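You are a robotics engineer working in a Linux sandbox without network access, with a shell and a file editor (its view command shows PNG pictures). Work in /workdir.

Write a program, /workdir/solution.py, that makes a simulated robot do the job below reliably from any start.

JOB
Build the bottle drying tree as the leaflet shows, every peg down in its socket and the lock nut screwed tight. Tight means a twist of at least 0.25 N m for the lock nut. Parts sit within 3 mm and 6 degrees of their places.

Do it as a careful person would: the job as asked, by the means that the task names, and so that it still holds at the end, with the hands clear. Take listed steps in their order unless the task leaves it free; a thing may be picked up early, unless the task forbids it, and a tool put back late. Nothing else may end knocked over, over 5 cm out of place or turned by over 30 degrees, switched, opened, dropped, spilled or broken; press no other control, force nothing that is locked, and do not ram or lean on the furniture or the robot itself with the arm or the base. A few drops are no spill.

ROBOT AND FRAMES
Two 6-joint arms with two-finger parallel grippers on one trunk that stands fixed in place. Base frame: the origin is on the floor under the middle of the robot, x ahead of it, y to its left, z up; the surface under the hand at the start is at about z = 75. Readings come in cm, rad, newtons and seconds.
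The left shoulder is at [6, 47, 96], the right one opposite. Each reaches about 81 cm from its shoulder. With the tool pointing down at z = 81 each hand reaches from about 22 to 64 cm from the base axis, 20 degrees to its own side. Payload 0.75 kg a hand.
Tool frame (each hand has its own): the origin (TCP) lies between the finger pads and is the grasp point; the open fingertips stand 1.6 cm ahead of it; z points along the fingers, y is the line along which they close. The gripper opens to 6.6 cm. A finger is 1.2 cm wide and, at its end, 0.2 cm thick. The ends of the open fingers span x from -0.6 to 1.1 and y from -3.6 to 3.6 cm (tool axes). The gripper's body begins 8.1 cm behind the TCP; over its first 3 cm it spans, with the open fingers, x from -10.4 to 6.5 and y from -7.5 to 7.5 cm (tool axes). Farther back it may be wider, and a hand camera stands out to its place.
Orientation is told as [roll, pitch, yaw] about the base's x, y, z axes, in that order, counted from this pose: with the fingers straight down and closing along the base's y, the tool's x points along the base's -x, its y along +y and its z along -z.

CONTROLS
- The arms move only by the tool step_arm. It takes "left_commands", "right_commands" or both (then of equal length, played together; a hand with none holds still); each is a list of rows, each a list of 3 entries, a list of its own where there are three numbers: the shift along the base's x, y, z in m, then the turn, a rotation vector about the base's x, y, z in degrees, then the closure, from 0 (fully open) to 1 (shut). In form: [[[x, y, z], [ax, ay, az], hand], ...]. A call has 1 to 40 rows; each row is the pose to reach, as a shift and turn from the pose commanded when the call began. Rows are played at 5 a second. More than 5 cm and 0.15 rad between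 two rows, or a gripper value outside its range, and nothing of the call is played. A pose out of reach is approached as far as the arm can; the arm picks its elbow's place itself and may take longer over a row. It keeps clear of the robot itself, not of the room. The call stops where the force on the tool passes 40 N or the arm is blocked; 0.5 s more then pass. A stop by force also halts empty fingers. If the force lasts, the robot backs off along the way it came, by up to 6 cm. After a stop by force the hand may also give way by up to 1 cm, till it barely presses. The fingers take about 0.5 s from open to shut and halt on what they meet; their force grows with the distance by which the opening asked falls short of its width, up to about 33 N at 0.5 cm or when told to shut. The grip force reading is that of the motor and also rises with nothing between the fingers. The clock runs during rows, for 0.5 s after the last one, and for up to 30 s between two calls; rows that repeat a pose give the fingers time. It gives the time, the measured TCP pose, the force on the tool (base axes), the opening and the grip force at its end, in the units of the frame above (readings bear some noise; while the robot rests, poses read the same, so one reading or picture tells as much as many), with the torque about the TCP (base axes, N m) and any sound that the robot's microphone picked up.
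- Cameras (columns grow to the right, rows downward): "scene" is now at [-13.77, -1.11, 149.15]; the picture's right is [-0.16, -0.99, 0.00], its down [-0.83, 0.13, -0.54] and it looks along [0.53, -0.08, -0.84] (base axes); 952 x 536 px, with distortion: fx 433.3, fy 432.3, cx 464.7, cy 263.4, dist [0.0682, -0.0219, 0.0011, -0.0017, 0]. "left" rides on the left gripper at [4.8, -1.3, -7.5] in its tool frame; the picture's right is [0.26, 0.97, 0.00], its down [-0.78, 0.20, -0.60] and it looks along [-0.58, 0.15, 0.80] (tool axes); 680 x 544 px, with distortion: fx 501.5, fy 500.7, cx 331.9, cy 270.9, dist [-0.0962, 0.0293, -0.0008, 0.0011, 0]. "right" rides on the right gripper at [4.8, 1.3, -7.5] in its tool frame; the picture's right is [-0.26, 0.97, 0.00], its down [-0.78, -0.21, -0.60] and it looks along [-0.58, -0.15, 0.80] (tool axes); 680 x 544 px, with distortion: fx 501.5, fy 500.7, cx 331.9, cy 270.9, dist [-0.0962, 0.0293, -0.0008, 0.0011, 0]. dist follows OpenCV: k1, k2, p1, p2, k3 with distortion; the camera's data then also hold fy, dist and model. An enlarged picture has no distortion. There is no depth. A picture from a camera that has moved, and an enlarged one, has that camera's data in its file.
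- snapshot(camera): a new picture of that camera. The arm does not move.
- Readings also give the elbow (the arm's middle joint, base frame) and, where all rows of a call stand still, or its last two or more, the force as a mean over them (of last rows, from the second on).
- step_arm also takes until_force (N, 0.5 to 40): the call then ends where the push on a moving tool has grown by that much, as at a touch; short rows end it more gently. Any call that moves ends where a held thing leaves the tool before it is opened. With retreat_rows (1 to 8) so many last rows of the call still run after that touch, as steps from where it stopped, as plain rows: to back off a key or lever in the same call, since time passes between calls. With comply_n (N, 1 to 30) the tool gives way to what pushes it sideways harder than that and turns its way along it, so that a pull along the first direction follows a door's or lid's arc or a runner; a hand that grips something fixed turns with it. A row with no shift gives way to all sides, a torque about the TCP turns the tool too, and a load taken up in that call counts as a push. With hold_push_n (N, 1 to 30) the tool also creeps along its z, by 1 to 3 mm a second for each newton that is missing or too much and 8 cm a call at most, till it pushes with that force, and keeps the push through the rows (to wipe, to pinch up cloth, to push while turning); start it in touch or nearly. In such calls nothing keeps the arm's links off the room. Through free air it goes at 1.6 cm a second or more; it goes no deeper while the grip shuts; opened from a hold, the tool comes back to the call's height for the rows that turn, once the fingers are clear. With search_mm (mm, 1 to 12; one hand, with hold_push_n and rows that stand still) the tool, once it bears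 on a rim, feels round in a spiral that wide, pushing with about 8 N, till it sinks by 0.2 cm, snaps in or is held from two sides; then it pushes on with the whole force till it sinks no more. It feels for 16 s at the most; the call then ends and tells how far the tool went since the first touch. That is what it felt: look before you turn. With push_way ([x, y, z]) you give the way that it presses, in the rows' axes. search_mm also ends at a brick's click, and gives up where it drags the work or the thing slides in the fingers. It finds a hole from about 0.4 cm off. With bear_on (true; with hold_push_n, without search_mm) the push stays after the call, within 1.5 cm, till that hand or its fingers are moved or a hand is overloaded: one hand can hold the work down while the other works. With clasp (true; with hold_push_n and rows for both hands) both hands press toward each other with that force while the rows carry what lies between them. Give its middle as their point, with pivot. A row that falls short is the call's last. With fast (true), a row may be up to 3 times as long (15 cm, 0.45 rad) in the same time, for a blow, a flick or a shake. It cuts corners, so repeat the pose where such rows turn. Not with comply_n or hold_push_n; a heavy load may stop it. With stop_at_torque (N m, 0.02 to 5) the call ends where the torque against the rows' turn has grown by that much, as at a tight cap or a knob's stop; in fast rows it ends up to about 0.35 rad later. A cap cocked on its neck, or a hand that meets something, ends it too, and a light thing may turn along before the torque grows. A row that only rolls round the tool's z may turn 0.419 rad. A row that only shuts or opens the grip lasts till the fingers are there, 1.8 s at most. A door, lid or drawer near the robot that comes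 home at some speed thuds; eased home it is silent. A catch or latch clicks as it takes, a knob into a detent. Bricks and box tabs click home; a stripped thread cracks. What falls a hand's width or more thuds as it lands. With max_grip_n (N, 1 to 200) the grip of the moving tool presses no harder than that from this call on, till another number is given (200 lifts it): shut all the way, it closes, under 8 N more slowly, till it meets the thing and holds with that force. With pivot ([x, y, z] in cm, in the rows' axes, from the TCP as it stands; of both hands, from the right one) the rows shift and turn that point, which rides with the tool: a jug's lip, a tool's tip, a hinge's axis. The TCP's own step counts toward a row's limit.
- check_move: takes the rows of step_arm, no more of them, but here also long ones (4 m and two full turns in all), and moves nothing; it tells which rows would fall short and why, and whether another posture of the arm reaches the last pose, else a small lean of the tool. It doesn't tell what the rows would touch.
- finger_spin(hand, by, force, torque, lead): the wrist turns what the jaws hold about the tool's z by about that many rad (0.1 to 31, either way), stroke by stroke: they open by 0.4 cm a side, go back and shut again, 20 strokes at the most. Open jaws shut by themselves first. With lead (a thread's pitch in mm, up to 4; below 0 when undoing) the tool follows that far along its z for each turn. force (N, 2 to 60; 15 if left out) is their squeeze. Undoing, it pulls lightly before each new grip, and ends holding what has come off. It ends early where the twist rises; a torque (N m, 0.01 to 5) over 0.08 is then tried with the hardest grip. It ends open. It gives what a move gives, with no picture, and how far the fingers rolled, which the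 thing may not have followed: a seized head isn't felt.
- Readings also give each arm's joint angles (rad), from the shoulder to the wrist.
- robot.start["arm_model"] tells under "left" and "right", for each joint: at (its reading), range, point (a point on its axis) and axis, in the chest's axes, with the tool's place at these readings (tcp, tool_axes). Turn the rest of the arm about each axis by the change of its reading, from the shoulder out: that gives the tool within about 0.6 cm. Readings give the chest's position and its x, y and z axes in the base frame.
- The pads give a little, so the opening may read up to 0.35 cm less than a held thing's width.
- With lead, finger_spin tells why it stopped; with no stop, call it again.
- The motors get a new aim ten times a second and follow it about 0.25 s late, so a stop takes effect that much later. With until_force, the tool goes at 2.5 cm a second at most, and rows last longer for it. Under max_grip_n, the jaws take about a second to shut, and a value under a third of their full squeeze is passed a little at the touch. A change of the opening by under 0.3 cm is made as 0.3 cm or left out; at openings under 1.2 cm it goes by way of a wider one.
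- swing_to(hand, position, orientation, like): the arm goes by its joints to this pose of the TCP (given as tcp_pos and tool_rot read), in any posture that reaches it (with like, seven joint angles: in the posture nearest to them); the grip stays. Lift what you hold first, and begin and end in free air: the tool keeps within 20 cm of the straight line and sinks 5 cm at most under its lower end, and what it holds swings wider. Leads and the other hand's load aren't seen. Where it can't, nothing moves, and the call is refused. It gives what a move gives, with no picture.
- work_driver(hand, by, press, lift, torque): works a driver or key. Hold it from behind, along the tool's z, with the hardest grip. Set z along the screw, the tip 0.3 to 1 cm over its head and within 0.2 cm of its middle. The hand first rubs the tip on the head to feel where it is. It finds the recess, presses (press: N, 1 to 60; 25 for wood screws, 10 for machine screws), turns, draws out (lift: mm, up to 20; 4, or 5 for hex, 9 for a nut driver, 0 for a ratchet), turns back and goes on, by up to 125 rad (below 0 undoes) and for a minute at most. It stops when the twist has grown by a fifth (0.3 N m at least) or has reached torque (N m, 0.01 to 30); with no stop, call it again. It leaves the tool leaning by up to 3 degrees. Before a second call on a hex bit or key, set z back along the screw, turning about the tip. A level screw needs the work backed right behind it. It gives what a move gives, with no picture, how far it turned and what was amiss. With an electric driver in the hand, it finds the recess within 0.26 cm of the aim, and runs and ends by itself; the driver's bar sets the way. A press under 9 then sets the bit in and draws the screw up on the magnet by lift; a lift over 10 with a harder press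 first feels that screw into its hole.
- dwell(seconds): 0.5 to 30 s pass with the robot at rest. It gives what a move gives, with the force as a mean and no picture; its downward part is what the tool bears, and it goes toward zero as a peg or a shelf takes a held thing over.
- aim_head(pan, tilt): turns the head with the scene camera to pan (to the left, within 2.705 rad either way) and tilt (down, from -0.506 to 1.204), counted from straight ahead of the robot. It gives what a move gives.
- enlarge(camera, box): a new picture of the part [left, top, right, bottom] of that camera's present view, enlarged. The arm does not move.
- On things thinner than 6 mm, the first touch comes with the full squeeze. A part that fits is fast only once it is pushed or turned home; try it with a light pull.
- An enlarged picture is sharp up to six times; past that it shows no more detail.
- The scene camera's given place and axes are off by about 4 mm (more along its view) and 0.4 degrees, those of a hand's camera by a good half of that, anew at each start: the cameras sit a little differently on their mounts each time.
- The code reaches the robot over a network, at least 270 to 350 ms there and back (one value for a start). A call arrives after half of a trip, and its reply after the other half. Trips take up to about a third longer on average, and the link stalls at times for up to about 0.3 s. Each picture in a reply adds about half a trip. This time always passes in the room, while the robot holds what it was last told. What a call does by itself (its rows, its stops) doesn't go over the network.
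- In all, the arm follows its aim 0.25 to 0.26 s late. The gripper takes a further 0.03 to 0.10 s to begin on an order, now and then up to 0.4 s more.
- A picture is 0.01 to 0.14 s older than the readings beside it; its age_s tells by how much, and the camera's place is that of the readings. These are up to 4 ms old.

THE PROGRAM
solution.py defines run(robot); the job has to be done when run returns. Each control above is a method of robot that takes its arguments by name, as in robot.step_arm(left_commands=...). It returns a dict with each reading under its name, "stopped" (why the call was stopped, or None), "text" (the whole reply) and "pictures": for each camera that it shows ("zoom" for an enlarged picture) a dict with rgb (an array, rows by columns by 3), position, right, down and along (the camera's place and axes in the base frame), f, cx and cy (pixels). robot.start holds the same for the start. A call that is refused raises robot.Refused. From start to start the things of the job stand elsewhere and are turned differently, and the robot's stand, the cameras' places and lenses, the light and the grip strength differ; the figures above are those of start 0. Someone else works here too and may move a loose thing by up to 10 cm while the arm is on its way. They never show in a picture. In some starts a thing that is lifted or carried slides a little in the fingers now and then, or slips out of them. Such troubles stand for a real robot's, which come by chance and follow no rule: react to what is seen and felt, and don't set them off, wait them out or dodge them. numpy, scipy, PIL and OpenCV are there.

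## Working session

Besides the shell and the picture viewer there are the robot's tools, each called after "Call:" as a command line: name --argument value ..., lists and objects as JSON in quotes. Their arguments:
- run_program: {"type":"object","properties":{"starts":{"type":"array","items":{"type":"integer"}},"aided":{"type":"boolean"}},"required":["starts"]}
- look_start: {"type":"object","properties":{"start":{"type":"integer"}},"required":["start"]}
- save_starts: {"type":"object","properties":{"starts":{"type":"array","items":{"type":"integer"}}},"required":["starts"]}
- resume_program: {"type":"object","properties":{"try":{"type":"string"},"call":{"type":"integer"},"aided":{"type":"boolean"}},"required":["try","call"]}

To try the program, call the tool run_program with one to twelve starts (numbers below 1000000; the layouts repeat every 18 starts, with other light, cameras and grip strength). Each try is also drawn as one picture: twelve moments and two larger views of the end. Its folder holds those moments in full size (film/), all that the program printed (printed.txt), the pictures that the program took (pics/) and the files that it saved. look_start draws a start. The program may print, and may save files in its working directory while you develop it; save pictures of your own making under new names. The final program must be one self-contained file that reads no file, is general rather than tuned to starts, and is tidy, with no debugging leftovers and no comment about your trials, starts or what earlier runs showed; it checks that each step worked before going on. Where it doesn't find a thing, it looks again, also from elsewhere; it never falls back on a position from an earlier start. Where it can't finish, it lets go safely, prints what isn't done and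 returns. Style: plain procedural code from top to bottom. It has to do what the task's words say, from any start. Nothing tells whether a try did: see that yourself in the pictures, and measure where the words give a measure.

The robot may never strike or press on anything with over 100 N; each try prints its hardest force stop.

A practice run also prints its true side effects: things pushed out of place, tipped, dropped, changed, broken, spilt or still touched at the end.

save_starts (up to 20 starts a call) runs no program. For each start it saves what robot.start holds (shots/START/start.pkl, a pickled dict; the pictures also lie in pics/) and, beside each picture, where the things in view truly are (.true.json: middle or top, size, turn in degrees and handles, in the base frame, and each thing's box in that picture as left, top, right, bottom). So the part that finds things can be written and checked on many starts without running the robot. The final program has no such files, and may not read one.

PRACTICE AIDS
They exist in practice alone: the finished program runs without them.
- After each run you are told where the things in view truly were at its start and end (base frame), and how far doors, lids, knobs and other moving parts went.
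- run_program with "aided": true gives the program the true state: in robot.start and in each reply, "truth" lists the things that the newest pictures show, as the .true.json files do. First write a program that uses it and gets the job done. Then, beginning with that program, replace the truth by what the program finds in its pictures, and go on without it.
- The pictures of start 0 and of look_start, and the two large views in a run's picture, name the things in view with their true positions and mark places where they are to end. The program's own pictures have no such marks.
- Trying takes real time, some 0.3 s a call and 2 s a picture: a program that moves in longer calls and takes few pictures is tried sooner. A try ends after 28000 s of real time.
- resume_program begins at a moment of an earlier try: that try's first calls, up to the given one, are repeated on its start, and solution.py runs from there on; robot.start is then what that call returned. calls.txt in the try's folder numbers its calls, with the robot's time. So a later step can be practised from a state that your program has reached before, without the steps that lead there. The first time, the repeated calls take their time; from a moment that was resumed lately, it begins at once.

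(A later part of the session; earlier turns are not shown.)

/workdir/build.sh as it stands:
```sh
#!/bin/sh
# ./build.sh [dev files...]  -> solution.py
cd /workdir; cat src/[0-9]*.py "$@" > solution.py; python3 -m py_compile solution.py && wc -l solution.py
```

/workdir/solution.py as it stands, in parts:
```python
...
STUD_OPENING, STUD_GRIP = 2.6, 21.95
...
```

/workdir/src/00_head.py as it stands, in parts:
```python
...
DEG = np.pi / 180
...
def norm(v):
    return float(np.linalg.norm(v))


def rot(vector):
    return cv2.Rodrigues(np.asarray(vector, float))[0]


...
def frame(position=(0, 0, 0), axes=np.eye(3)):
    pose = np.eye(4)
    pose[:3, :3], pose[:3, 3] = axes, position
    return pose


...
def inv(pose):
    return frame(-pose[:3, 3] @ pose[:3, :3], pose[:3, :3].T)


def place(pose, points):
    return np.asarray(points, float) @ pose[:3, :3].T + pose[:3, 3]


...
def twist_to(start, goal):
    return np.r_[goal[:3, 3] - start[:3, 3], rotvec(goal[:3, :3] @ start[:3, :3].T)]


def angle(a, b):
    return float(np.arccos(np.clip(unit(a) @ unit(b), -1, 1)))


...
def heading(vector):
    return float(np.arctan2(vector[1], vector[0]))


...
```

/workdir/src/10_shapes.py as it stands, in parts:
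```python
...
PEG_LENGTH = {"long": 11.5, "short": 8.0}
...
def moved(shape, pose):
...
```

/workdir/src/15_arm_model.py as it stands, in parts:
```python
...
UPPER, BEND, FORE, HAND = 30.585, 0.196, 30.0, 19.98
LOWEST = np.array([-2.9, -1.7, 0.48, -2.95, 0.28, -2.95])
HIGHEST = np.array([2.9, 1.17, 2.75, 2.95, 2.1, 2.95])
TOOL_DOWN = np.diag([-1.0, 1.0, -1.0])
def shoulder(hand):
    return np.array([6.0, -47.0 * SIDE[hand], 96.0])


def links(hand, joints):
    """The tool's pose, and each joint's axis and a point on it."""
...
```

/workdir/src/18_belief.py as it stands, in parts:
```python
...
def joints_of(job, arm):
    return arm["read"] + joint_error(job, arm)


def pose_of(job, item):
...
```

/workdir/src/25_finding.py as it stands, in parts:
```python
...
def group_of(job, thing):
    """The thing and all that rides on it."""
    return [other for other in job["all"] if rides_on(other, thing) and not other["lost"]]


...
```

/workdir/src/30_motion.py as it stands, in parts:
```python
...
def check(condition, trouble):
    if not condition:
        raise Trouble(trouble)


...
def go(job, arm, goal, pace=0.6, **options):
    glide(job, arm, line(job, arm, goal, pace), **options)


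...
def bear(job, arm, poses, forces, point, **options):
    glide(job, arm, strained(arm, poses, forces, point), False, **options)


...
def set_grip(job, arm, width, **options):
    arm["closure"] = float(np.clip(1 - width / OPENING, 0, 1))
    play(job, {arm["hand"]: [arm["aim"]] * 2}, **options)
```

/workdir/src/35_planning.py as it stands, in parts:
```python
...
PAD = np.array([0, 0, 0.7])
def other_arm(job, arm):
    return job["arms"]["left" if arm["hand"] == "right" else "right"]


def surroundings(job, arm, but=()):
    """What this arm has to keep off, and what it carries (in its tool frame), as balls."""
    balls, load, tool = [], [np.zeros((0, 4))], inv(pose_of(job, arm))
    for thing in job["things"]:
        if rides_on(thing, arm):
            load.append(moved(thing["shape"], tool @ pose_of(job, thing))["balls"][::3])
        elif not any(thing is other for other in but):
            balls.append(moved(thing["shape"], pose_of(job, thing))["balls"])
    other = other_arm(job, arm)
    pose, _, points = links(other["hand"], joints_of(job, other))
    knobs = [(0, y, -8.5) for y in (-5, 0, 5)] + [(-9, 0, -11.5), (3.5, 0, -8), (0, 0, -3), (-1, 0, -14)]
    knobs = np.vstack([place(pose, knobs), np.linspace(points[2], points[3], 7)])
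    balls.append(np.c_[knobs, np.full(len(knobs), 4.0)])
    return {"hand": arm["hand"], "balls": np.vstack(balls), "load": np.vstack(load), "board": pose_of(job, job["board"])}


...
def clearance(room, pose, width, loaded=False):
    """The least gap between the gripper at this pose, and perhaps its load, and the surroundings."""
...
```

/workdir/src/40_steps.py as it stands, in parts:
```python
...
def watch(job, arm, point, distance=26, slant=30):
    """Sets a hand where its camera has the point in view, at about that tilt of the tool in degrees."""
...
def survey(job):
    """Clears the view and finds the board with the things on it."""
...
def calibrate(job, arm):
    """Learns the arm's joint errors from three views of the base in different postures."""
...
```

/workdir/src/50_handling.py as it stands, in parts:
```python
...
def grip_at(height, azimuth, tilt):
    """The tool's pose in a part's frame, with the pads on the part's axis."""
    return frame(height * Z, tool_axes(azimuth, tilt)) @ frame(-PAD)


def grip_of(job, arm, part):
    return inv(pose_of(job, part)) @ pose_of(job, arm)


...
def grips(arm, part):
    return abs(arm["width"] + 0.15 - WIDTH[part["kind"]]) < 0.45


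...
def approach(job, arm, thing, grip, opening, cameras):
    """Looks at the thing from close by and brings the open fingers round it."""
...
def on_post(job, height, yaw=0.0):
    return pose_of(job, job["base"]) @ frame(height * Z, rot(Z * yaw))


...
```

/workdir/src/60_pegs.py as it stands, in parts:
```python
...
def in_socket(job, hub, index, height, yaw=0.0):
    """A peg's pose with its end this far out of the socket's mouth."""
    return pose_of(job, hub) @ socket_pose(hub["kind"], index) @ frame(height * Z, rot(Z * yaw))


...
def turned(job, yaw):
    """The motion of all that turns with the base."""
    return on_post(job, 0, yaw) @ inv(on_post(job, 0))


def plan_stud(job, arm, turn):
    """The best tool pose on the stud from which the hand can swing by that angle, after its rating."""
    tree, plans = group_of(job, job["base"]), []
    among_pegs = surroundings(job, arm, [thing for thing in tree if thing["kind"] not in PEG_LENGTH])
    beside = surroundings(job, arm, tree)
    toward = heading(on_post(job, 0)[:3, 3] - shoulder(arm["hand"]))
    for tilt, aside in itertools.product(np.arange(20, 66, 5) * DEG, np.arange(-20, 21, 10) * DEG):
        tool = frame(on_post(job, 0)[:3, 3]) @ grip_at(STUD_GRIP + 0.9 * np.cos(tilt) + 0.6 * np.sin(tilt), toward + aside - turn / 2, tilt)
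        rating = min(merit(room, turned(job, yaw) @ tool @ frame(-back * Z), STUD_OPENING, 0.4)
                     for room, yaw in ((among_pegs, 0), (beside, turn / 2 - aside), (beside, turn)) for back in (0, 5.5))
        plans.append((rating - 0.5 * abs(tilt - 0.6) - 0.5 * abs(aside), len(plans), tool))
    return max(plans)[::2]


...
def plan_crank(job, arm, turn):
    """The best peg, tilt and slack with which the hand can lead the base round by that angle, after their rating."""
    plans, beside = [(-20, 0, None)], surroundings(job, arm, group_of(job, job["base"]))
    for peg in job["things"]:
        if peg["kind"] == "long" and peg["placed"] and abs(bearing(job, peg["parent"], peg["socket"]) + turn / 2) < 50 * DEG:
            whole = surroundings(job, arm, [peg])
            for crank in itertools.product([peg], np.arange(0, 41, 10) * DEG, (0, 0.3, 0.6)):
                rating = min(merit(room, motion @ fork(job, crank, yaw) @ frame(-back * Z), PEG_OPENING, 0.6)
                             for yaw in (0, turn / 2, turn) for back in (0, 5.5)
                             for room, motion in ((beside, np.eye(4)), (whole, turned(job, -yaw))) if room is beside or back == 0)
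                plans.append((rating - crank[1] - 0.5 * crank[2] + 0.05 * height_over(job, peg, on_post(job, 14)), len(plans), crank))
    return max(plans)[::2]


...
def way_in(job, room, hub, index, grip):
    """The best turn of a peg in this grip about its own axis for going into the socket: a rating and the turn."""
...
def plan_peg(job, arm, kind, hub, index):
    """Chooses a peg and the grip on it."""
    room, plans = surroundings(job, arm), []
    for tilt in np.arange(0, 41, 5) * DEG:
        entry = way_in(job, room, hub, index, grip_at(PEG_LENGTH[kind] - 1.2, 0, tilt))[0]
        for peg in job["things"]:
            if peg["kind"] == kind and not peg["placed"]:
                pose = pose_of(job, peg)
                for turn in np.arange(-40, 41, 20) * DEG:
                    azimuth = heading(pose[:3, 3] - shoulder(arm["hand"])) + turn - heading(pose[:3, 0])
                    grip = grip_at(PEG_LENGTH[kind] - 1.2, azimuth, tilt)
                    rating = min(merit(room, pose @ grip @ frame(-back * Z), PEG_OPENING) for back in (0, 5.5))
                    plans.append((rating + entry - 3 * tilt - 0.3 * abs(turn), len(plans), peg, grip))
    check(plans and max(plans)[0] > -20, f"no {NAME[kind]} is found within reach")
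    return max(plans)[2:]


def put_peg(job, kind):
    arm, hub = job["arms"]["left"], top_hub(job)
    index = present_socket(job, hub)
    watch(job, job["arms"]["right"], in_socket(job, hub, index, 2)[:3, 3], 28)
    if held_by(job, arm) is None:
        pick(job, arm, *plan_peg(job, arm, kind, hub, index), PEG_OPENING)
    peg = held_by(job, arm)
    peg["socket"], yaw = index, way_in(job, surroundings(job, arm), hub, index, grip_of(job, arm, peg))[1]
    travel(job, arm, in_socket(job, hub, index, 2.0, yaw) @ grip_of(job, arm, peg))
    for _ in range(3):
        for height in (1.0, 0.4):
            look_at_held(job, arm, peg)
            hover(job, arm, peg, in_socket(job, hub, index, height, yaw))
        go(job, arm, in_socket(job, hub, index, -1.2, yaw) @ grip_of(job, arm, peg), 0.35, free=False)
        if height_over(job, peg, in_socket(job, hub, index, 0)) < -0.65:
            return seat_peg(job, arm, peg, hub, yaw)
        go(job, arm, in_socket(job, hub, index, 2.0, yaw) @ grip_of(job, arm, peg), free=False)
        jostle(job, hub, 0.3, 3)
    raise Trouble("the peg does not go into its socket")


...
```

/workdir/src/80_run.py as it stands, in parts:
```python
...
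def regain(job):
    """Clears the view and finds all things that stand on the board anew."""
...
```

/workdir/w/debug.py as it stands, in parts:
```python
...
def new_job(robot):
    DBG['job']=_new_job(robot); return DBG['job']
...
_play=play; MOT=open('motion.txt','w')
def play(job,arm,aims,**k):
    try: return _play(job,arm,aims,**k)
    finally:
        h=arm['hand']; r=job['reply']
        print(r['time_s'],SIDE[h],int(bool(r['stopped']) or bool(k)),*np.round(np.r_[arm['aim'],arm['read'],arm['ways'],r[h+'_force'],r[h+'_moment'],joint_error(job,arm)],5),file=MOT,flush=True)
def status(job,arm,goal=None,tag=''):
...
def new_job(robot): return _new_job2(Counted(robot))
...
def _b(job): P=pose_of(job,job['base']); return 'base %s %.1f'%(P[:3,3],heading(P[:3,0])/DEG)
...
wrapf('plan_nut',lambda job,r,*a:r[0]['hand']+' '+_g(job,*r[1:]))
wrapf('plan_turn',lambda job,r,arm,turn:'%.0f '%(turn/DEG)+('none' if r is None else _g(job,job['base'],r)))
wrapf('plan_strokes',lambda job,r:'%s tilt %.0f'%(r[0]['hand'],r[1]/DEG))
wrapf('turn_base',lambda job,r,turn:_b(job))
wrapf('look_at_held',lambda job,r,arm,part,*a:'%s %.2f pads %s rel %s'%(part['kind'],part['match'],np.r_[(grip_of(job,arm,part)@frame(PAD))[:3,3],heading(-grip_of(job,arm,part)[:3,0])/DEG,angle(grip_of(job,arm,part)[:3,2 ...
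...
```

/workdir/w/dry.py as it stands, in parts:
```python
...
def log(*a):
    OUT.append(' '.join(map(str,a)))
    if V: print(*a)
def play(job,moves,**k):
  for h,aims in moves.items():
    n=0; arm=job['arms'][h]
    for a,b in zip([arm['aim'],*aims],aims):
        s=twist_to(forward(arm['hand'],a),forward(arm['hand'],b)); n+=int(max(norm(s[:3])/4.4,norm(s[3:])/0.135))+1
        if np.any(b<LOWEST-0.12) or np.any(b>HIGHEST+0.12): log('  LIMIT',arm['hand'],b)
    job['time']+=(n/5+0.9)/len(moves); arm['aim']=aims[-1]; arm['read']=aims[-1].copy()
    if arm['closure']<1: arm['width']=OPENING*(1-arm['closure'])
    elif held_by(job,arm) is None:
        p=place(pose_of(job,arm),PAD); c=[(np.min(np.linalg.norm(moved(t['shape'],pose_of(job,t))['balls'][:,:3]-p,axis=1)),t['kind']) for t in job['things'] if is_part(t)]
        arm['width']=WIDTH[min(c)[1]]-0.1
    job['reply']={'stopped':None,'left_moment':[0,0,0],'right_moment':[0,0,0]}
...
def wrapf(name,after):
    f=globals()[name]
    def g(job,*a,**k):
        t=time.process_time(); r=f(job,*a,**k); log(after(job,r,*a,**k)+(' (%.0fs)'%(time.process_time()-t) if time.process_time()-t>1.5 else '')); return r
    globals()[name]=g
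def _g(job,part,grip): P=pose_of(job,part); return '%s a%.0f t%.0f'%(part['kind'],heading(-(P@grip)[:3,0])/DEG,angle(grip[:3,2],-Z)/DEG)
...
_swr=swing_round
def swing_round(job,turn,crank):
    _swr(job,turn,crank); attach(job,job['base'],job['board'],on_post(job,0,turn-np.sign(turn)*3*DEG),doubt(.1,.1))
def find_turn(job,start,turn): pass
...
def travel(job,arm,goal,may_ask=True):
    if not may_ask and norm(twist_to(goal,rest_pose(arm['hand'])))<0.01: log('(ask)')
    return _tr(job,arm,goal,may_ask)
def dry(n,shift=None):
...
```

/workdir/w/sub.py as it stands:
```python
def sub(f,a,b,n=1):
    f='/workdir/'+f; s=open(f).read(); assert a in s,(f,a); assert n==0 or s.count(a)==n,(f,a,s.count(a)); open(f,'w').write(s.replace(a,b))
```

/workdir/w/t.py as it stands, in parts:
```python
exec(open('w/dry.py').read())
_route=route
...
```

```bash
cd /workdir && python3 - <<'E'
import sys; sys.path.insert(0,'w')
from sub import sub
sub('src/35_planning.py','''    balls, load, tool = [], [np.zeros((0, 4))], inv(pose_of(job, arm))
''','''    balls, load, tool = [], [np.zeros((0, 4))], inv(pose_of(job, arm))
    other, left_out = other_arm(job, arm), set(map(id, but))
''')
sub('src/35_planning.py','''        elif not any(thing is other for other in but):
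            balls.append(moved(thing["shape"], pose_of(job, thing))["balls"])
    other = other_arm(job, arm)
    pose, _, points = links(other["hand"], joints_of(job, other))
    knobs = [(0, y, -8.5) for y in (-5, 0, 5)] + [(-9, 0, -11.5), (3.5, 0, -8), (0, 0, -3), (-1, 0, -14)]
    knobs = np.vstack([place(pose, knobs), np.linspace(points[2], points[3], 7)])
    balls.append(np.c_[knobs, np.full(len(knobs), 4.0)])
''','''        elif id(thing) not in left_out:
            balls.append(moved(thing["shape"], pose_of(job, thing))["balls"])
    if id(other) not in left_out:
        pose, _, points = links(other["hand"], joints_of(job, other))
        knobs = [(0, y, -8.5) for y in (-5, 0, 5)] + [(-9, 0, -11.5), (3.5, 0, -8), (0, 0, -3), (-1, 0, -14)]
        knobs = np.vstack([place(pose, knobs), np.linspace(points[2], points[3], 7)])
        balls.append(np.c_[knobs, np.full(len(knobs), 4.0)])
''')
sub('src/15_arm_model.py','0.48, -2.95, 0.28, -2.95]','0.48, -2.2, 0.28, -2.95]')
sub('src/15_arm_model.py','2.75, 2.95, 2.1, 2.95]','2.75, 2.2, 2.1, 2.95]')
f='src/60_pegs.py'
sub(f,'''    tree, plans = group_of(job, job["base"]), []
    among_pegs = surroundings(job, arm, [thing for thing in tree if thing["kind"] not in PEG_LENGTH])
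    beside = surroundings(job, arm, tree)
''','''    tree, plans = [other_arm(job, arm), *group_of(job, job["base"])], []
    among_pegs = surroundings(job, arm, [thing for thing in tree if thing.get("kind") not in PEG_LENGTH])
    beside = surroundings(job, arm, tree)
''')
sub(f,'''    plans, beside = [(-20, 0, None)], surroundings(job, arm, group_of(job, job["base"]))''','''    plans, beside = [(-20, 0, None)], surroundings(job, arm, [other_arm(job, arm), *group_of(job, job["base"])])''')
sub(f,'whole = surroundings(job, arm, [peg])','whole = surroundings(job, arm, [other_arm(job, arm), peg])')
sub(f,'''    room, plans = surroundings(job, arm), []
    for tilt in np.arange(0, 41, 5) * DEG:''','''    room, plans = surroundings(job, arm, [other_arm(job, arm)]), []
    for tilt in np.arange(0, 41, 5) * DEG:''')
sub(f,'''    watch(job, job["arms"]["right"], in_socket(job, hub, index, 2)[:3, 3], 28)
    if held_by''','''    if held_by''')
sub(f,'''way_in(job, surroundings(job, arm), hub, index, grip_of(job, arm, peg))[1]
    travel(job, arm, in_socket(job, hub, index, 2.0, yaw) @ grip_of(job, arm, peg))
''','''way_in(job, surroundings(job, arm, [other_arm(job, arm)]), hub, index, grip_of(job, arm, peg))[1]
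    travel(job, arm, in_socket(job, hub, index, 2.0, yaw) @ grip_of(job, arm, peg))
    watch(job, other_arm(job, arm), in_socket(job, hub, index, 2)[:3, 3], 30)
''')
sub('w/dry.py','''    _swr(job,turn,crank);''','''    L=job['arms']['left']; R=job['arms']['right']; g=clearance(surroundings(job,L,job['things']),pose_of(job,L),2.2); _swr(job,turn,crank); g2=clearance(surroundings(job,L,job['things']),pose_of(job,L),2.2); log('gap%.1f,%.1f'%(g,g2));''')
E
export OMP_NUM_THREADS=1; (python3 w/dry.py 0 2 > w/d1.txt 2>&1 &) ; python3 w/dry.py 1 3; sleep 5; cat w/d1.txt
```

```text
1 sim 1685 pics 200 strokes 16 cpu 14 | ring a-30 t55 >a73 fall3.6 show14 red a-45 t40 >a38 fall4.8  @-44 p0  @46 p0 (ask) [T100/135 s35 c0,0.0,r e0.02] gap-1.0,-1.0  @-37 p0 [T100/128 s35 c10,0.6,r e0.11] gap1.1,-1.1  @-30 p0 ring a130 t40 >a67 fall1.3 show15 green a-45 t40 >a7 fall0.2 @15 p0 [T76/76 s35 c0,0.0,r e0.32] gap-1.1,-1.1 @-3 p0 [T93/93 s35 c0,0.0,r e0.27] gap-0.9,-0.9 @-3 p0 [T93/93 s35 c0,0.0,r e0.28] gap-0.9,-0.9 @-3 p5 ring a-77 t25 >a60 fall0.2 show19 red a-42 t35 >a35 fall0.1 [T-42/-42 s35 c0,0.0,g e0.29] (ask) gap6.0,6.0 @3 p0 [T87/87 s35 c0,0.0,g e0.29] (ask)   LIMIT right [-0.24  0.82  0.2  -0.    2.13 -0.38]   LIMIT right [-0.22  0.84  0.2  -0.    2.11 -0.41]   LIMIT right [-0.2   0.86  0.2  -0.    2.09 -0.44]   LIMIT right [-0.18  0.87  0.2  -0.    2.07 -0.46]   LIMIT right [-0.16  0.89  0.2  -0.    2.05 -0.49]   LIMIT right [-0.14  0.91  0.2  -0.    2.04 -0.52]   LIMIT right [-0.11  0.92  0.2  -0.    2.02 -0.55]   LIMIT right [-0.09  0.93  0.2  -0.    2.01 -0.58]   LIMIT right [-0.07  0.94  0.2  -0.    2.   -0.6 ]   LIMIT right [-0.05  0.95  0.2  -0.    1.99 -0.63]   LIMIT right [-0.03  0.96  0.2  -0.    1.98 -0.66]   LIMIT right [-0.01  0.97  0.2  -0.    1.97 -0.68]   LIMIT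 right [ 0.02  0.98  0.2  -0.    1.96 -0.71]   LIMIT right [ 0.04  0.99  0.2  -0.    1.95 -0.74]   LIMIT right [ 0.06  1.    0.2  -0.    1.94 -0.76]   LIMIT right [ 0.08  1.01  0.2  -0.    1.94 -0.79]   LIMIT right [ 0.11  1.01  0.2  -0.    1.93 -0.82]   LIMIT right [ 0.13  1.02  0.2  -0.    1.92 -0.84]   LIMIT right [ 0.15  1.03  0.2  -0.    1.92 -0.87]   LIMIT right [ 0.17  1.03  0.2  -0.    1.91 -0.9 ]   LIMIT right [ 0.2   1.04  0.2  -0.    1.9  -0.92]   LIMIT right [ 0.2   1.04  0.2  -0.    1.9  -0.92]   LIMIT right [ 0.2   1.04  0.2  -0.    1.9  -0.92]   LIMIT right [ 0.2   1.04  0.2  -0.    1.9  -0.92]   LIMIT right [ 0.2   1.04  0.2  -0.    1.9  -0.92]   LIMIT right [ 0.2   1.04  0.2  -0.    1.9  -0.92]   LIMIT right [ 0.2   1.04  0.2  -0.    1.9  -0.92] gap6.0,6.0   LIMIT right [ 0.2   1.04  0.2  -0.    1.9  -0.92]   LIMIT right [ 0.2   1.04  0.2  -0.    1.9  -0.92]   LIMIT right [ 0.2   1.03  0.2  -0.    1.91 -0.92]   LIMIT right [ 0.2   1.02  0.2  -0.    1.92 -0.92]   LIMIT right [ 0.2   1.01  0.2  -0.    1.93 -0.92]   LIMIT right [ 0.2   1.    0.2  -0.    1.94 -0.92]   LIMIT right [ 0.2   1.    0.2  -0.    1.95 -0.92]   LIMIT right [ 0.2   0.99  0.2  -0.    1.96 -0.92]   LIMIT right [ 0.2   0.98  0.2  -0.    1.96 -0.92]   LIMIT right [ 0.2   0.97  0.2  -0.    1.97 -0.92]   LIMIT right [ 0.2   0.96  0.2  -0.    1.98 -0.92]   LIMIT right [ 0.2   0.95  0.2  -0.    1.99 -0.92]   LIMIT right [ 0.2   0.95  0.2  -0.    1.99 -0.92] @-3 p0   LIMIT right [ 0.2   0.95  0.21 -0.    1.98 -0.92]   LIMIT right [ 0.22  0.92  0.24 -0.    1.96 -0.89]   LIMIT right [ 0.24  0.88  0.29 -0.    1.93 -0.86]   LIMIT right [ 0.27  0.83  0.36 -0.01  1.89 -0.82] [T93/93 s30 c0,0.0,g e0.18] (ask)   LIMIT right [-0.24  0.82  0.2  -0.    2.12 -0.38]   LIMIT right [-0.22  0.84  0.2  -0.    2.1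  -0.41]   LIMIT right [-0.2   0.86  0.2  -0.    2.09 -0.44]   LIMIT right [-0.18  0.88  0.2  -0.    2.07 -0.47]   LIMIT right [-0.16  0.89  0.2  -0.    2.05 -0.49]   LIMIT right [-0.13  0.91  0.2  -0.    2.04 -0.52]   LIMIT right [-0.11  0.92  0.2  -0.    2.02 -0.55]   LIMIT right [-0.09  0.93  0.2  -0.    2.01 -0.58]   LIMIT right [-0.07  0.94  0.2  -0.    2.   -0.61]   LIMIT right [-0.05  0.96  0.2  -0.    1.99 -0.63]   LIMIT right [-0.03  0.97  0.2  -0.    1.98 -0.66]   LIMIT right [-0.    0.98  0.2  -0.    1.97 -0.69]   LIMIT right [ 0.02  0.98  0.2  -0.    1.96 -0.71]   LIMIT right [ 0.04  0.99  0.2  -0.    1.95 -0.74]   LIMIT right [ 0.06  1.    0.2  -0.    1.94 -0.77]   LIMIT right [ 0.09  1.01  0.2  -0.    1.94 -0.79]   LIMIT right [ 0.11  1.01  0.2  -0.    1.93 -0.82]   LIMIT right [ 0.13  1.02  0.2  -0.    1.92 -0.85]   LIMIT right [ 0.15  1.03  0.2  -0.    1.92 -0.87]   LIMIT right [ 0.18  1.03  0.2  -0.    1.91 -0.9 ]   LIMIT right [ 0.2   1.04  0.2  -0.    1.9  -0.93]   LIMIT right [ 0.22  1.04  0.2  -0.    1.9  -0.95]   LIMIT right [ 0.25  1.05  0.2  -0.    1.89 -0.98]   LIMIT right [ 0.25  1.05  0.2  -0.    1.89 -0.98]   LIMIT right [ 0.25  1.05  0.2  -0.    1.89 -0.98]   LIMIT right [ 0.25  1.05  0.2  -0.    1.89 -0.98]   LIMIT right [ 0.25  1.05  0.2  -0.    1.89 -0.98]   LIMIT right [ 0.25  1.05  0.2  -0.    1.89 -0.98]   LIMIT right [ 0.25  1.05  0.2  -0.    1.89 -0.98] gap6.0,6.0   LIMIT right [ 0.25  1.05  0.2  -0.    1.89 -0.98]   LIMIT right [ 0.25  1.05  0.2  -0.    1.89 -0.98]   LIMIT right [ 0.25  1.04  0.2  -0.    1.9  -0.98]   LIMIT right [ 0.25  1.03  0.2  -0.    1.91 -0.98]   LIMIT right [ 0.25  1.02  0.2  -0.    1.92 -0.98]   LIMIT right [ 0.25  1.01  0.2  -0.    1.93 -0.98]   LIMIT right [ 0.25  1.01  0.2  -0.    1.94 -0.98]   LIMIT right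 [ 0.25  1.    0.2  -0.    1.95 -0.98]   LIMIT right [ 0.25  0.99  0.2  -0.    1.95 -0.98]   LIMIT right [ 0.25  0.98  0.2  -0.    1.96 -0.98]   LIMIT right [ 0.25  0.97  0.2  -0.    1.97 -0.98]   LIMIT right [ 0.25  0.96  0.2  -0.    1.98 -0.98]   LIMIT right [ 0.25  0.96  0.2  -0.    1.98 -0.98] @-3 p0   LIMIT right [ 0.25  0.95  0.21 -0.    1.97 -0.97]   LIMIT right [ 0.27  0.93  0.24 -0.    1.95 -0.95]   LIMIT right [ 0.29  0.88  0.3  -0.    1.91 -0.91] [T93/93 s30 c0,0.0,g e0.18] (ask)   LIMIT right [-0.24  0.82  0.2  -0.    2.12 -0.38]   LIMIT right [-0.22  0.84  0.2  -0.    2.1  -0.41]   LIMIT right [-0.2   0.86  0.2  -0.    2.09 -0.44]   LIMIT right [-0.18  0.88  0.2  -0.    2.07 -0.47]   LIMIT right [-0.16  0.89  0.2  -0.    2.05 -0.49]   LIMIT right [-0.13  0.91  0.2  -0.    2.04 -0.52]   LIMIT right [-0.11  0.92  0.2  -0.    2.02 -0.55]   LIMIT right [-0.09  0.93  0.2  -0.    2.01 -0.58]   LIMIT right [-0.07  0.94  0.2  -0.    2.   -0.61]   LIMIT right [-0.05  0.96  0.2  -0.    1.99 -0.63]   LIMIT right [-0.03  0.97  0.2  -0.    1.98 -0.66]   LIMIT right [-0.    0.98  0.2  -0.    1.97 -0.69]   LIMIT right [ 0.02  0.98  0.2  -0.    1.96 -0.71]   LIMIT right [ 0.04  0.99  0.2  -0.    1.95 -0.74]   LIMIT right [ 0.06  1.    0.2  -0.    1.94 -0.77]   LIMIT right [ 0.09  1.01  0.2  -0.    1.94 -0.79]   LIMIT right [ 0.11  1.01  0.2  -0.    1.93 -0.82]   LIMIT right [ 0.13  1.02  0.2  -0.    1.92 -0.85]   LIMIT right [ 0.15  1.03  0.2  -0.    1.92 -0.87]   LIMIT right [ 0.18  1.03  0.2  -0.    1.91 -0.9 ]   LIMIT right [ 0.2   1.04  0.2  -0.    1.9  -0.93]   LIMIT right [ 0.22  1.04  0.2  -0.    1.9  -0.95]   LIMIT right [ 0.25  1.05  0.2  -0.    1.89 -0.98]   LIMIT right [ 0.25  1.05  0.2  -0.    1.89 -0.98]   LIMIT right [ 0.25  1.05  0.2  -0.    1.89 -0.98]   LIMIT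 right [ 0.25  1.05  0.2  -0.    1.89 -0.98]   LIMIT right [ 0.25  1.05  0.2  -0.    1.89 -0.98]   LIMIT right [ 0.25  1.05  0.2  -0.    1.89 -0.98]   LIMIT right [ 0.25  1.05  0.2  -0.    1.89 -0.98] gap6.0,6.0   LIMIT right [ 0.25  1.05  0.2  -0.    1.89 -0.98]   LIMIT right [ 0.25  1.05  0.2  -0.    1.89 -0.98]   LIMIT right [ 0.25  1.04  0.2  -0.    1.9  -0.98]   LIMIT right [ 0.25  1.03  0.2  -0.    1.91 -0.98]   LIMIT right [ 0.25  1.02  0.2  -0.    1.92 -0.98]   LIMIT right [ 0.25  1.01  0.2  -0.    1.93 -0.98]   LIMIT right [ 0.25  1.01  0.2  -0.    1.94 -0.98]   LIMIT right [ 0.25  1.    0.2  -0.    1.95 -0.98]   LIMIT right [ 0.25  0.99  0.2  -0.    1.95 -0.98]   LIMIT right [ 0.25  0.98  0.2  -0.    1.96 -0.98]   LIMIT right [ 0.25  0.97  0.2  -0.    1.97 -0.98]   LIMIT right [ 0.25  0.96  0.2  -0.    1.98 -0.98]   LIMIT right [ 0.25  0.96  0.2  -0.    1.98 -0.98] @-3 p0   LIMIT right [ 0.25  0.95  0.21 -0.    1.97 -0.97]   LIMIT right [ 0.27  0.93  0.24 -0.    1.95 -0.95]   LIMIT right [ 0.29  0.88  0.3  -0.    1.91 -0.91] right nut a90 t35 right t40 TROUBLE the fingers have missed the lock nut at 19
3 sim 1438 pics 170 strokes 0 cpu 21 | ring a98 t55 >a10 fall3.6 show14 red a-45 t30 >a45 fall6.4  @-33 p5 [T-17/-57 s30 c20,0.6,r e0.12] gap4.8,4.3  @43 p10 [T-60/-133 s30 c30,0.0,r e0.12]   LIMIT left [ 1.03  0.7   1.51 -2.54  0.24  2.62]   LIMIT left [ 1.    0.69  1.52 -2.84  0.21  2.88]   LIMIT left [ 0.97  0.69  1.52  3.1   0.2  -3.11]   LIMIT left [ 0.95  0.7   1.51  2.76  0.21 -2.81]   LIMIT left [ 0.92  0.7   1.5   2.47  0.24 -2.56] gap6.0,6.0 [T-28/-76 s30 c10,0.6,r e0.15] gap2.1,1.8  @51 p20 [T-20/-141 s30 c30,0.6,r e0.19] gap0.4,1.2 [T-76/-124 s30 c10,0.3,r e0.10] gap0.6,1.5  @51 (2s) p20 ring a101 t40 >a75 fall1.3 show14 green a75 t40 >a-5 fall0.2 @6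 p5 [T76/84 s30 c10,0.0,r e0.13] gap-0.4,-0.4 @-11 p5 [T60/101 s30 c20,0.6,g e0.05] gap0.1,0.4 [T36/44 s30 c10,0.0,r e0.11] gap-1.4,-1.4 @-11 p10 [T60/101 s30 c20,0.6,g e0.05] gap0.1,0.4 [T36/44 s30 c10,0.0,r e0.11] gap-1.4,-1.4 @-11 p15 ring a149 t25 >a48 fall0.2 show19 red a-67 t35 >a23 fall0.1 [T-34/-34 s30 c10,0.0,r e0.11] gap-1.3,-1.3 @3 p5 (ask) [T71/87 s30 c20,0.0,g e0.10] gap1.9,1.9 @-19 p10 [T76/109 s30 c30,0.6,r e0.06]   LIMIT left [ 0.92  0.7   1.5   2.39  0.25 -2.42]   LIMIT left [ 0.94  0.7   1.51  2.58  0.23 -2.6 ]   LIMIT left [ 0.96  0.69  1.52  2.79  0.21 -2.8 ]   LIMIT left [ 0.98  0.69  1.52  3.02  0.2  -3.02]   LIMIT left [ 1.    0.69  1.52 -3.02  0.2   3.03]   LIMIT left [ 1.02  0.7   1.51 -2.79  0.21  2.8 ]   LIMIT left [ 1.04  0.7   1.5  -2.57  0.23  2.6 ]   LIMIT left [ 1.06  0.71  1.49 -2.39  0.25  2.42] gap1.1,5.8 [T36/36 s30 c10,0.0,r e0.11] gap0.8,0.8 @-3 p5 (ask) [T45/93 s30 c10,0.3,r e0.09] gap-1.5,-1.0 TROUBLE there is no clear way for the left arm at 17
0 sim 1794 pics 203 strokes 16 cpu 18 | ring a-75 t55 >a10 fall3.6 show14 red a-107 t35 >a45 fall6.4  @-36 p0 [T-22/-54 s35 c20,0.6,r e0.18] gap5.1,4.5  @35 p0 [T-84/-125 s35 c10,0.0,r e0.15] gap0.0,0.0  @44 p0 (ask) [T-100/-134 s35 c10,0.6,r e0.04] gap1.2,3.1  @37 p0 ring a47 t30 >a43 fall3.7 show19 green a60 t40 >a73 fall0.2 @-8 p0 [T-82/-82 s35 c0,0.0,r e0.14] gap-0.8,-0.8 @3 p0 (ask) [T-93/-93 s35 c10,0.0,r e0.17] gap-0.6,-0.6 @3 p5 (ask) [T-93/-93 s35 c10,0.0,r e0.17] gap-0.6,-0.6 @3 p10 (ask) ring a-73 t30 >a64 fall0.2 show19 red a119 t35 >a39 fall0.1 [T42/42 s35 c10,0.0,g e0.18] gap-1.5,-1.5 @-3 p0 (ask) [T-87/-87 s35 c10,0.0,g e0.22] gap0.0,0.0 @3 p0 (ask) [T-93/-93 s35 c10,0.0,g e0.04] gap-0.2,-0.2 @3 p0 (ask) [T-93/-93 s20 c10,0.0,g e0.04] gap-1.1,-1.1 @3 p0 (ask) right nut a1 t30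 right t40 TROUBLE the fingers have missed the lock nut at 19
2 sim 2057 pics 243 strokes 27 cpu 18 | ring a76 t55 >a68 fall3.6 show14 red a93 t40 >a43 fall4.8  @44 p10 (ask)  @-46 p10 [T-84/-134 s45 c10,0.0,r e0.04] gap-0.4,-0.4 [T-21/-53 s40 c30,0.6,r e0.13] gap6.0,5.8  @35 p5 [T-76/-125 s45 c10,0.0,r e0.16] gap0.1,0.1 [T-20/-52 s40 c30,0.6,r e0.13] gap6.0,5.8  @35 p10 ring a-31 t40 >a49 fall1.3 show15 green a85 t50 >a79 fall1.2 @-10 p10 [T-80/-80 s45 c10,0.3,r e0.12] gap-0.7,1.7 @3 p15 (ask) [T-69/-93 s45 c30,0.0,r e0.05]   LIMIT left [ 0.85  0.67  1.56 -2.53  0.27  2.61]   LIMIT left [ 0.83  0.67  1.57 -2.78  0.24  2.83]   LIMIT left [ 0.8   0.67  1.57 -3.06  0.23  3.07]   LIMIT left [ 0.77  0.67  1.57  2.92  0.24 -2.95]   LIMIT left [ 0.74  0.67  1.56  2.65  0.25 -2.72]   LIMIT left [ 0.72  0.68  1.55  2.41  0.28 -2.52] gap0.2,0.2 [T-27/-27 s40 c10,0.6,r e0.16] gap2.4,2.5 @3 p20 (ask) [T-69/-93 s45 c30,0.0,r e0.05]   LIMIT left [ 0.85  0.67  1.56 -2.53  0.27  2.62]   LIMIT left [ 0.83  0.67  1.57 -2.78  0.24  2.83]   LIMIT left [ 0.8   0.67  1.57 -3.07  0.23  3.07]   LIMIT left [ 0.77  0.67  1.57  2.92  0.24 -2.95]   LIMIT left [ 0.74  0.67  1.56  2.65  0.25 -2.72]   LIMIT left [ 0.72  0.68  1.55  2.41  0.28 -2.52] gap0.2,0.2 [T-27/-27 s40 c10,0.6,r e0.16] gap2.4,2.5 @3 p25 (ask) ring a76 t45 >a72 fall1.5 show14 red a39 t40 >a47 fall0.1 [T42/42 s40 c10,0.0,r e0.08] gap0.8,0.8 @-3 p5 (ask) [T-63/-87 s45 c20,0.0,g e0.25] gap0.7,0.7 [T-27/-27 s40 c0,0.0,r e0.29] gap-2.2,-2.2 @3 p5 (ask) [T-69/-93 s45 c30,0.0,g e0.10]   LIMIT left [ 0.83  0.54  1.54 -2.27  0.11  2.31]   LIMIT left [ 0.8   0.54  1.54 -2.91  0.08  2.92]   LIMIT left [ 0.77  0.54  1.54  2.54  0.09 -2.56]   LIMIT left [ 0.74  0.55  1.53  2.08  0.14 -2.15] gap1.7,1.7 [T-27/-27 s40 c0,0.0,r e0.29] gap-2.2,-2.2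 @3 p5 (ask) [T-69/-93 s45 c30,0.0,g e0.10]   LIMIT left [ 0.83  0.54  1.54 -2.27  0.11  2.31]   LIMIT left [ 0.8   0.54  1.54 -2.91  0.08  2.92]   LIMIT left [ 0.77  0.54  1.54  2.54  0.09 -2.56]   LIMIT left [ 0.74  0.55  1.53  2.08  0.14 -2.15] gap1.7,1.7 [T-27/-27 s35 c0,0.0,r e0.29] gap-2.8,-2.8 @3 (2s) p5 (ask) right nut a90 t55 right t45 TROUBLE the fingers have missed the lock nut at 19
```

```bash
cd /workdir && python3 - <<'E'
import sys; sys.path.insert(0,'w')
from sub import sub
sub('w/debug.py','''def play(job,arm,aims,**k):
    try: return _play(job,arm,aims,**k)
    finally:
        h=arm['hand']; r=job['reply']
''','''def play(job,moves,**k):
    try: return _play(job,moves,**k)
    finally:
      for h in moves:
        arm=job['arms'][h]; r=job['reply']
''')
sub('w/debug.py','''wrapf('plan_turn',lambda job,r,arm,turn:'%.0f '%(turn/DEG)+('none' if r is None else _g(job,job['base'],r)))''','''wrapf('plan_turn',lambda job,r,turn:'%.0f '%(turn/DEG)+('none' if r is None else '%.0f tilt %.0f'%(r[0]/DEG,angle(r[1][:3,2],-Z)/DEG)))''')
sub('w/debug.py',"wrapf('turn_base',lambda job,r,turn:_b(job))","wrapf('turn_base',lambda job,r,*a:_b(job))")
sub('w/dry.py',"""        if np.any(b<LOWEST-0.12) or np.any(b>HIGHEST+0.12): log('  LIMIT',arm['hand'],b)
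""","""    bad=[b for b in aims if np.any(b<LOWEST-0.12) or np.any(b>HIGHEST+0.12)]
    if bad: log('LIMIT',arm['hand'],bad[0])
""")
E
cat > w/e14.py <<'E'
def wiggle(job,turn,mode,a,n,lift,F):
    left,arm,base=job['arms']['left'],job['arms']['right'],job['base']
    watch(job,left,on_post(job,12)[:3,3],34)
    toward=heading(on_post(job,0)[:3,3]-shoulder('right')); tilt=50*DEG
    tool=frame(on_post(job,0)[:3,3])@grip_at(STUD_GRIP+0.9*np.cos(tilt)+0.6*np.sin(tilt),toward-turn/2,tilt)
    approach(job,arm,base,inv(on_post(job,0))@tool,STUD_OPENING,['right','left'])
    start=on_post(job,0)
    try:
        set_grip(job,arm,0); check(grips(arm,base),'missed')
        phase=np.arange(0,10*(n+1)+1)*np.pi/5*np.sign(turn); t=np.abs(phase); env=np.clip(np.minimum(t,t[-1]-t)/np.pi,0,1)
        side=rot(Z*toward)
        off=a*env[:,None]*np.c_[np.cos(phase)*(mode=='o'),np.sin(phase),0*phase]@side.T
        vel=np.gradient(off,axis=0); sp=np.linalg.norm(vel,axis=1)*(env>0.9)
        yaws=np.cumsum(sp)/sp.sum()*turn
        forces=env[:,None]*(F*vel/(np.linalg.norm(vel,axis=1,keepdims=True)+1e-6)+lift*Z)
        P=pose_of(job,arm); poses=[frame(o)@turned(job,y)@P for o,y in zip(off,yaws)]
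        bear(job,arm,poses+poses[-1:],np.vstack([forces,0*Z]),PAD)
    finally:
        set_grip(job,arm,STUD_OPENING); go(job,arm,pose_of(job,arm)@frame(-5*Z))
        find_turn(job,start,turn)
        d=twist_to(start,on_post(job,0)); log('TRIAL',mode,a,n,lift,F,'asked %.0f got %.1f'%(turn/DEG,d[5]/DEG),'moved',d[:2])
def top_hub(job): return job['base']
def run(robot):
    job=new_job(robot); survey(job)
    for arm in job['arms'].values(): calibrate(job,arm)
    T=[('o',1.0,5,6,4),('l',1.2,5,6,4),('o',1.0,5,0,6),('o',0.5,8,6,4),('o',1.0,5,6,0),('l',1.2,5,0,6),('o',1.0,5,3,5),('l',0.6,8,6,4)]
    for i,t in enumerate(T):
        try: wiggle(job,(-1)**i*60*DEG,*t)
        except Trouble as e: log('TRIAL trouble',e); regain(job)
E
./build.sh w/debug.py w/e14.py
```

```text
2040 solution.py
```

Call:
run_program --starts '[2,3,9,1]'

```text
start 2: the program ran to its end; ended at 358 s after 140 calls; force stops 0; side effects: none; picture: runs/024_start2/film.png
truly, at the start (base frame, cm): spacer ring middle [52.2, -29.7, 77.2], turned 97.0 degrees; peg hub middle [71.0, -41.2, 78.5], turned -6.0 degrees; long peg middle [59.0, 29.2, 81.9], turned -90.0 degrees; long peg middle [59.0, 24.8, 81.9], turned -90.0 degrees; long peg middle [59.0, 20.4, 81.9], turned -90.0 degrees; long peg middle [59.0, 16.0, 81.9], turned -90.0 degrees; spacer ring middle [59.5, -21.8, 77.2], turned 98.0 degrees; peg hub middle [58.0, -46.8, 77.3], turned -5.0 degrees; long peg middle [64.5, 29.2, 81.9], turned -90.0 degrees; long peg middle [64.5, 24.8, 81.9], turned -90.0 degrees; long peg middle [64.5, 20.4, 81.9], turned -90.0 degrees; long peg middle [64.5, 16.0, 81.9], turned -90.0 degrees; spacer ring middle [60.6, -33.1, 77.2], turned -1.0 degrees; peg hub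 middle [43.5, -42.2, 78.5], turned 48.0 degrees; short peg middle [49.5, 29.2, 80.2], turned -90.0 degrees; short peg middle [49.5, 24.8, 80.2], turned -90.0 degrees
truly, at the end (base frame, cm): spacer ring middle [52.2, -29.7, 77.2], turned 97.0 degrees; peg hub middle [71.0, -41.2, 78.5], turned -6.0 degrees; long peg middle [59.0, 29.2, 81.9], turned -90.0 degrees; long peg middle [59.0, 24.8, 81.9], turned -90.0 degrees; long peg middle [59.0, 20.4, 81.9], turned -90.0 degrees; long peg middle [59.0, 16.0, 81.9], turned -90.0 degrees; spacer ring middle [59.5, -21.8, 77.2], turned 98.0 degrees; peg hub middle [58.0, -46.8, 77.3], turned -5.0 degrees; long peg middle [64.5, 29.2, 81.9], turned -90.0 degrees; long peg middle [64.5, 24.8, 81.9], turned -90.0 degrees; long peg middle [64.5, 20.4, 81.9], turned -90.0 degrees; spacer ring middle [60.6, -33.1, 77.2], turned -1.0 degrees; peg hub middle [43.5, -42.2, 78.5], turned 48.0 degrees; short peg middle [49.5, 29.2, 80.2], turned -90.0 degrees; short peg middle [49.5, 24.8, 80.2], turned -90.0 degrees; short peg middle [49.5, 20.4, 80.2], turned -90.0 degrees

start 3: the program ran to its end; ended at 364 s after 148 calls; force stops 0; side effects: none; picture: runs/024_start3/film.png
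truly, at the start (base frame, cm): spacer ring middle [41.0, -33.5, 77.2], turned 178.0 degrees; peg hub middle [54.0, -34.8, 78.5], turned -90.0 degrees; long peg middle [49.0, 19.2, 81.9], turned -90.0 degrees; long peg middle [49.0, 14.8, 81.9], turned -90.0 degrees; long peg middle [49.0, 10.4, 81.9], turned -90.0 degrees; long peg middle [49.0, 6.0, 81.9], turned -90.0 degrees; spacer ring middle [29.9, -32.8, 77.2], turned -101.0 degrees; peg hub middle [61.6, -49.4, 78.5], turned 75.0 degrees; long peg middle [54.5, 19.2, 81.9], turned -90.0 degrees; long peg middle [54.5, 14.8, 81.9], turned -90.0 degrees; long peg middle [54.5, 10.4, 81.9], turned -90.0 degrees; long peg middle [54.5, 6.0, 81.9], turned -90.0 degrees; spacer ring middle [31.5, -25.7, 77.2], turned 111.0 degrees; peg hub middle [36.9, -46.7, 78.5], turned -112.0 degrees; short peg middle [39.5, 19.2, 80.2], turned -90.0 degrees; short peg middle [39.5, 14.8, 80.2], turned -90.0 degrees
truly, at the end (base frame, cm): spacer ring middle [41.0, -33.5, 77.2], turned 178.0 degrees; peg hub middle [54.0, -34.8, 78.5], turned -90.0 degrees; long peg middle [49.0, 19.2, 81.9], turned -90.0 degrees; long peg middle [49.0, 14.8, 81.9], turned -90.0 degrees; long peg middle [49.0, 10.4, 81.9], turned -90.0 degrees; long peg middle [49.0, 6.0, 81.9], turned -90.0 degrees; spacer ring middle [29.9, -32.8, 77.2], turned -101.0 degrees; peg hub middle [61.6, -49.4, 78.5], turned 75.0 degrees; long peg middle [54.5, 19.2, 81.9], turned -90.0 degrees; long peg middle [54.5, 14.8, 81.9], turned -90.0 degrees; long peg middle [54.5, 10.4, 81.9], turned -90.0 degrees; long peg middle [54.5, 6.0, 81.9], turned -90.0 degrees; spacer ring middle [31.5, -25.7, 77.2], turned 111.0 degrees; peg hub middle [36.9, -46.7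, 78.5], turned -112.0 degrees; short peg middle [39.5, 19.2, 80.2], turned -90.0 degrees; short peg middle [39.5, 14.8, 80.2], turned -90.0 degrees

start 9: the program ran to its end; ended at 395 s after 158 calls; force stops 0; side effects: none; picture: runs/024_start9/film.png
truly, at the start (base frame, cm): spacer ring middle [44.3, -21.9, 77.2], turned -54.0 degrees; peg hub middle [54.0, -19.8, 78.5], turned -90.0 degrees; long peg middle [49.0, 34.2, 81.9], turned -90.0 degrees; long peg middle [49.0, 29.8, 81.9], turned -90.0 degrees; long peg middle [49.0, 25.4, 81.9], turned -90.0 degrees; long peg middle [49.0, 21.0, 81.9], turned -90.0 degrees; spacer ring middle [44.3, -31.9, 77.2], turned 25.0 degrees; peg hub middle [55.2, -35.1, 78.5], turned 6.0 degrees; long peg middle [54.5, 34.2, 81.9], turned -90.0 degrees; long peg middle [54.5, 29.8, 81.9], turned -90.0 degrees; long peg middle [54.5, 25.4, 81.9], turned -90.0 degrees; long peg middle [54.5, 21.0, 81.9], turned -90.0 degrees; spacer ring middle [30.6, -16.6, 77.2], turned 95.0 degrees; peg hub middle [32.1, -29.9, 78.5], turned 165.0 degrees; short peg middle [39.5, 34.2, 80.2], turned -90.0 degrees; short peg middle [39.5, 29.8, 80.2], turned -90.0 degrees
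truly, at the end (base frame, cm): spacer ring middle [44.3, -21.9, 77.2], turned -54.0 degrees; peg hub middle [54.3, -20.8, 78.5], turned -102.0 degrees; long peg middle [49.0, 34.2, 81.9], turned -90.0 degrees; long peg middle [49.0, 29.8, 81.9], turned -90.0 degrees; long peg middle [49.0, 25.4, 81.9], turned -90.0 degrees; long peg middle [49.0, 21.0, 81.9], turned -90.0 degrees; spacer ring middle [44.3, -31.9, 77.2], turned 25.0 degrees; peg hub middle [55.2, -35.1, 78.5], turned 6.0 degrees; long peg middle [54.5, 34.2, 81.9], turned -90.0 degrees; long peg middle [54.5, 29.8, 81.9], turned -90.0 degrees; long peg middle [54.5, 25.4, 81.9], turned -90.0 degrees; long peg middle [54.5, 21.0, 81.9], turned -90.0 degrees; spacer ring middle [30.6, -16.6, 77.2], turned 95.0 degrees; peg hub middle [32.1, -29.9, 78.5], turned 165.0 degrees; short peg middle [39.5, 34.2, 80.2], turned -90.0 degrees; short peg middle [39.5, 29.8, 80.2], turned -90.0 degrees

start 1: the program ran to its end; ended at 359 s after 144 calls; force stops 0; side effects: none; picture: runs/024_start1/film.png
truly, at the start (base frame, cm): spacer ring middle [31.1, -12.2, 77.2], turned -19.0 degrees; peg hub middle [54.0, -24.8, 78.5], turned -90.0 degrees; long peg middle [49.0, 29.2, 81.9], turned -90.0 degrees; long peg middle [49.0, 24.8, 81.9], turned -90.0 degrees; long peg middle [49.0, 20.4, 81.9], turned -90.0 degrees; long peg middle [49.0, 16.0, 81.9], turned -90.0 degrees; spacer ring middle [45.5, -25.6, 77.2], turned -110.0 degrees; peg hub middle [52.8, -40.6, 78.5], turned -134.0 degrees; long peg middle [54.5, 29.2, 81.9], turned -90.0 degrees; long peg middle [54.5, 24.8, 81.9], turned -90.0 degrees; long peg middle [54.5, 20.4, 81.9], turned -90.0 degrees; long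 peg middle [54.5, 16.0, 81.9], turned -90.0 degrees; spacer ring middle [30.2, -31.5, 77.2], turned 123.0 degrees; peg hub middle [36.7, -42.2, 78.5], turned 93.0 degrees; short peg middle [39.5, 29.2, 80.2], turned -90.0 degrees; short peg middle [39.5, 24.8, 80.2], turned -90.0 degrees
truly, at the end (base frame, cm): spacer ring middle [30.3, -12.3, 77.2], turned -12.0 degrees; peg hub middle [54.0, -24.8, 78.5], turned -90.0 degrees; long peg middle [49.0, 29.2, 81.9], turned -90.0 degrees; long peg middle [49.0, 24.8, 81.9], turned -90.0 degrees; long peg middle [49.0, 20.4, 81.9], turned -90.0 degrees; long peg middle [49.0, 16.0, 81.9], turned -90.0 degrees; spacer ring middle [45.5, -25.6, 77.2], turned -110.0 degrees; peg hub middle [52.8, -40.6, 78.5], turned -134.0 degrees; long peg middle [54.5, 29.2, 81.9], turned -90.0 degrees; long peg middle [54.5, 24.8, 81.9], turned -90.0 degrees; long peg middle [54.5, 16.0, 81.9], turned -90.0 degrees; spacer ring middle [30.2, -31.5, 77.2], turned 123.0 degrees; peg hub middle [36.7, -42.2, 78.5], turned 93.0 degrees; short peg middle [39.5, 29.2, 80.2], turned -90.0 degrees; short peg middle [39.5, 24.8, 80.2], turned -90.0 degrees; short peg middle [39.5, 20.4, 80.2], turned -90.0 degrees
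```

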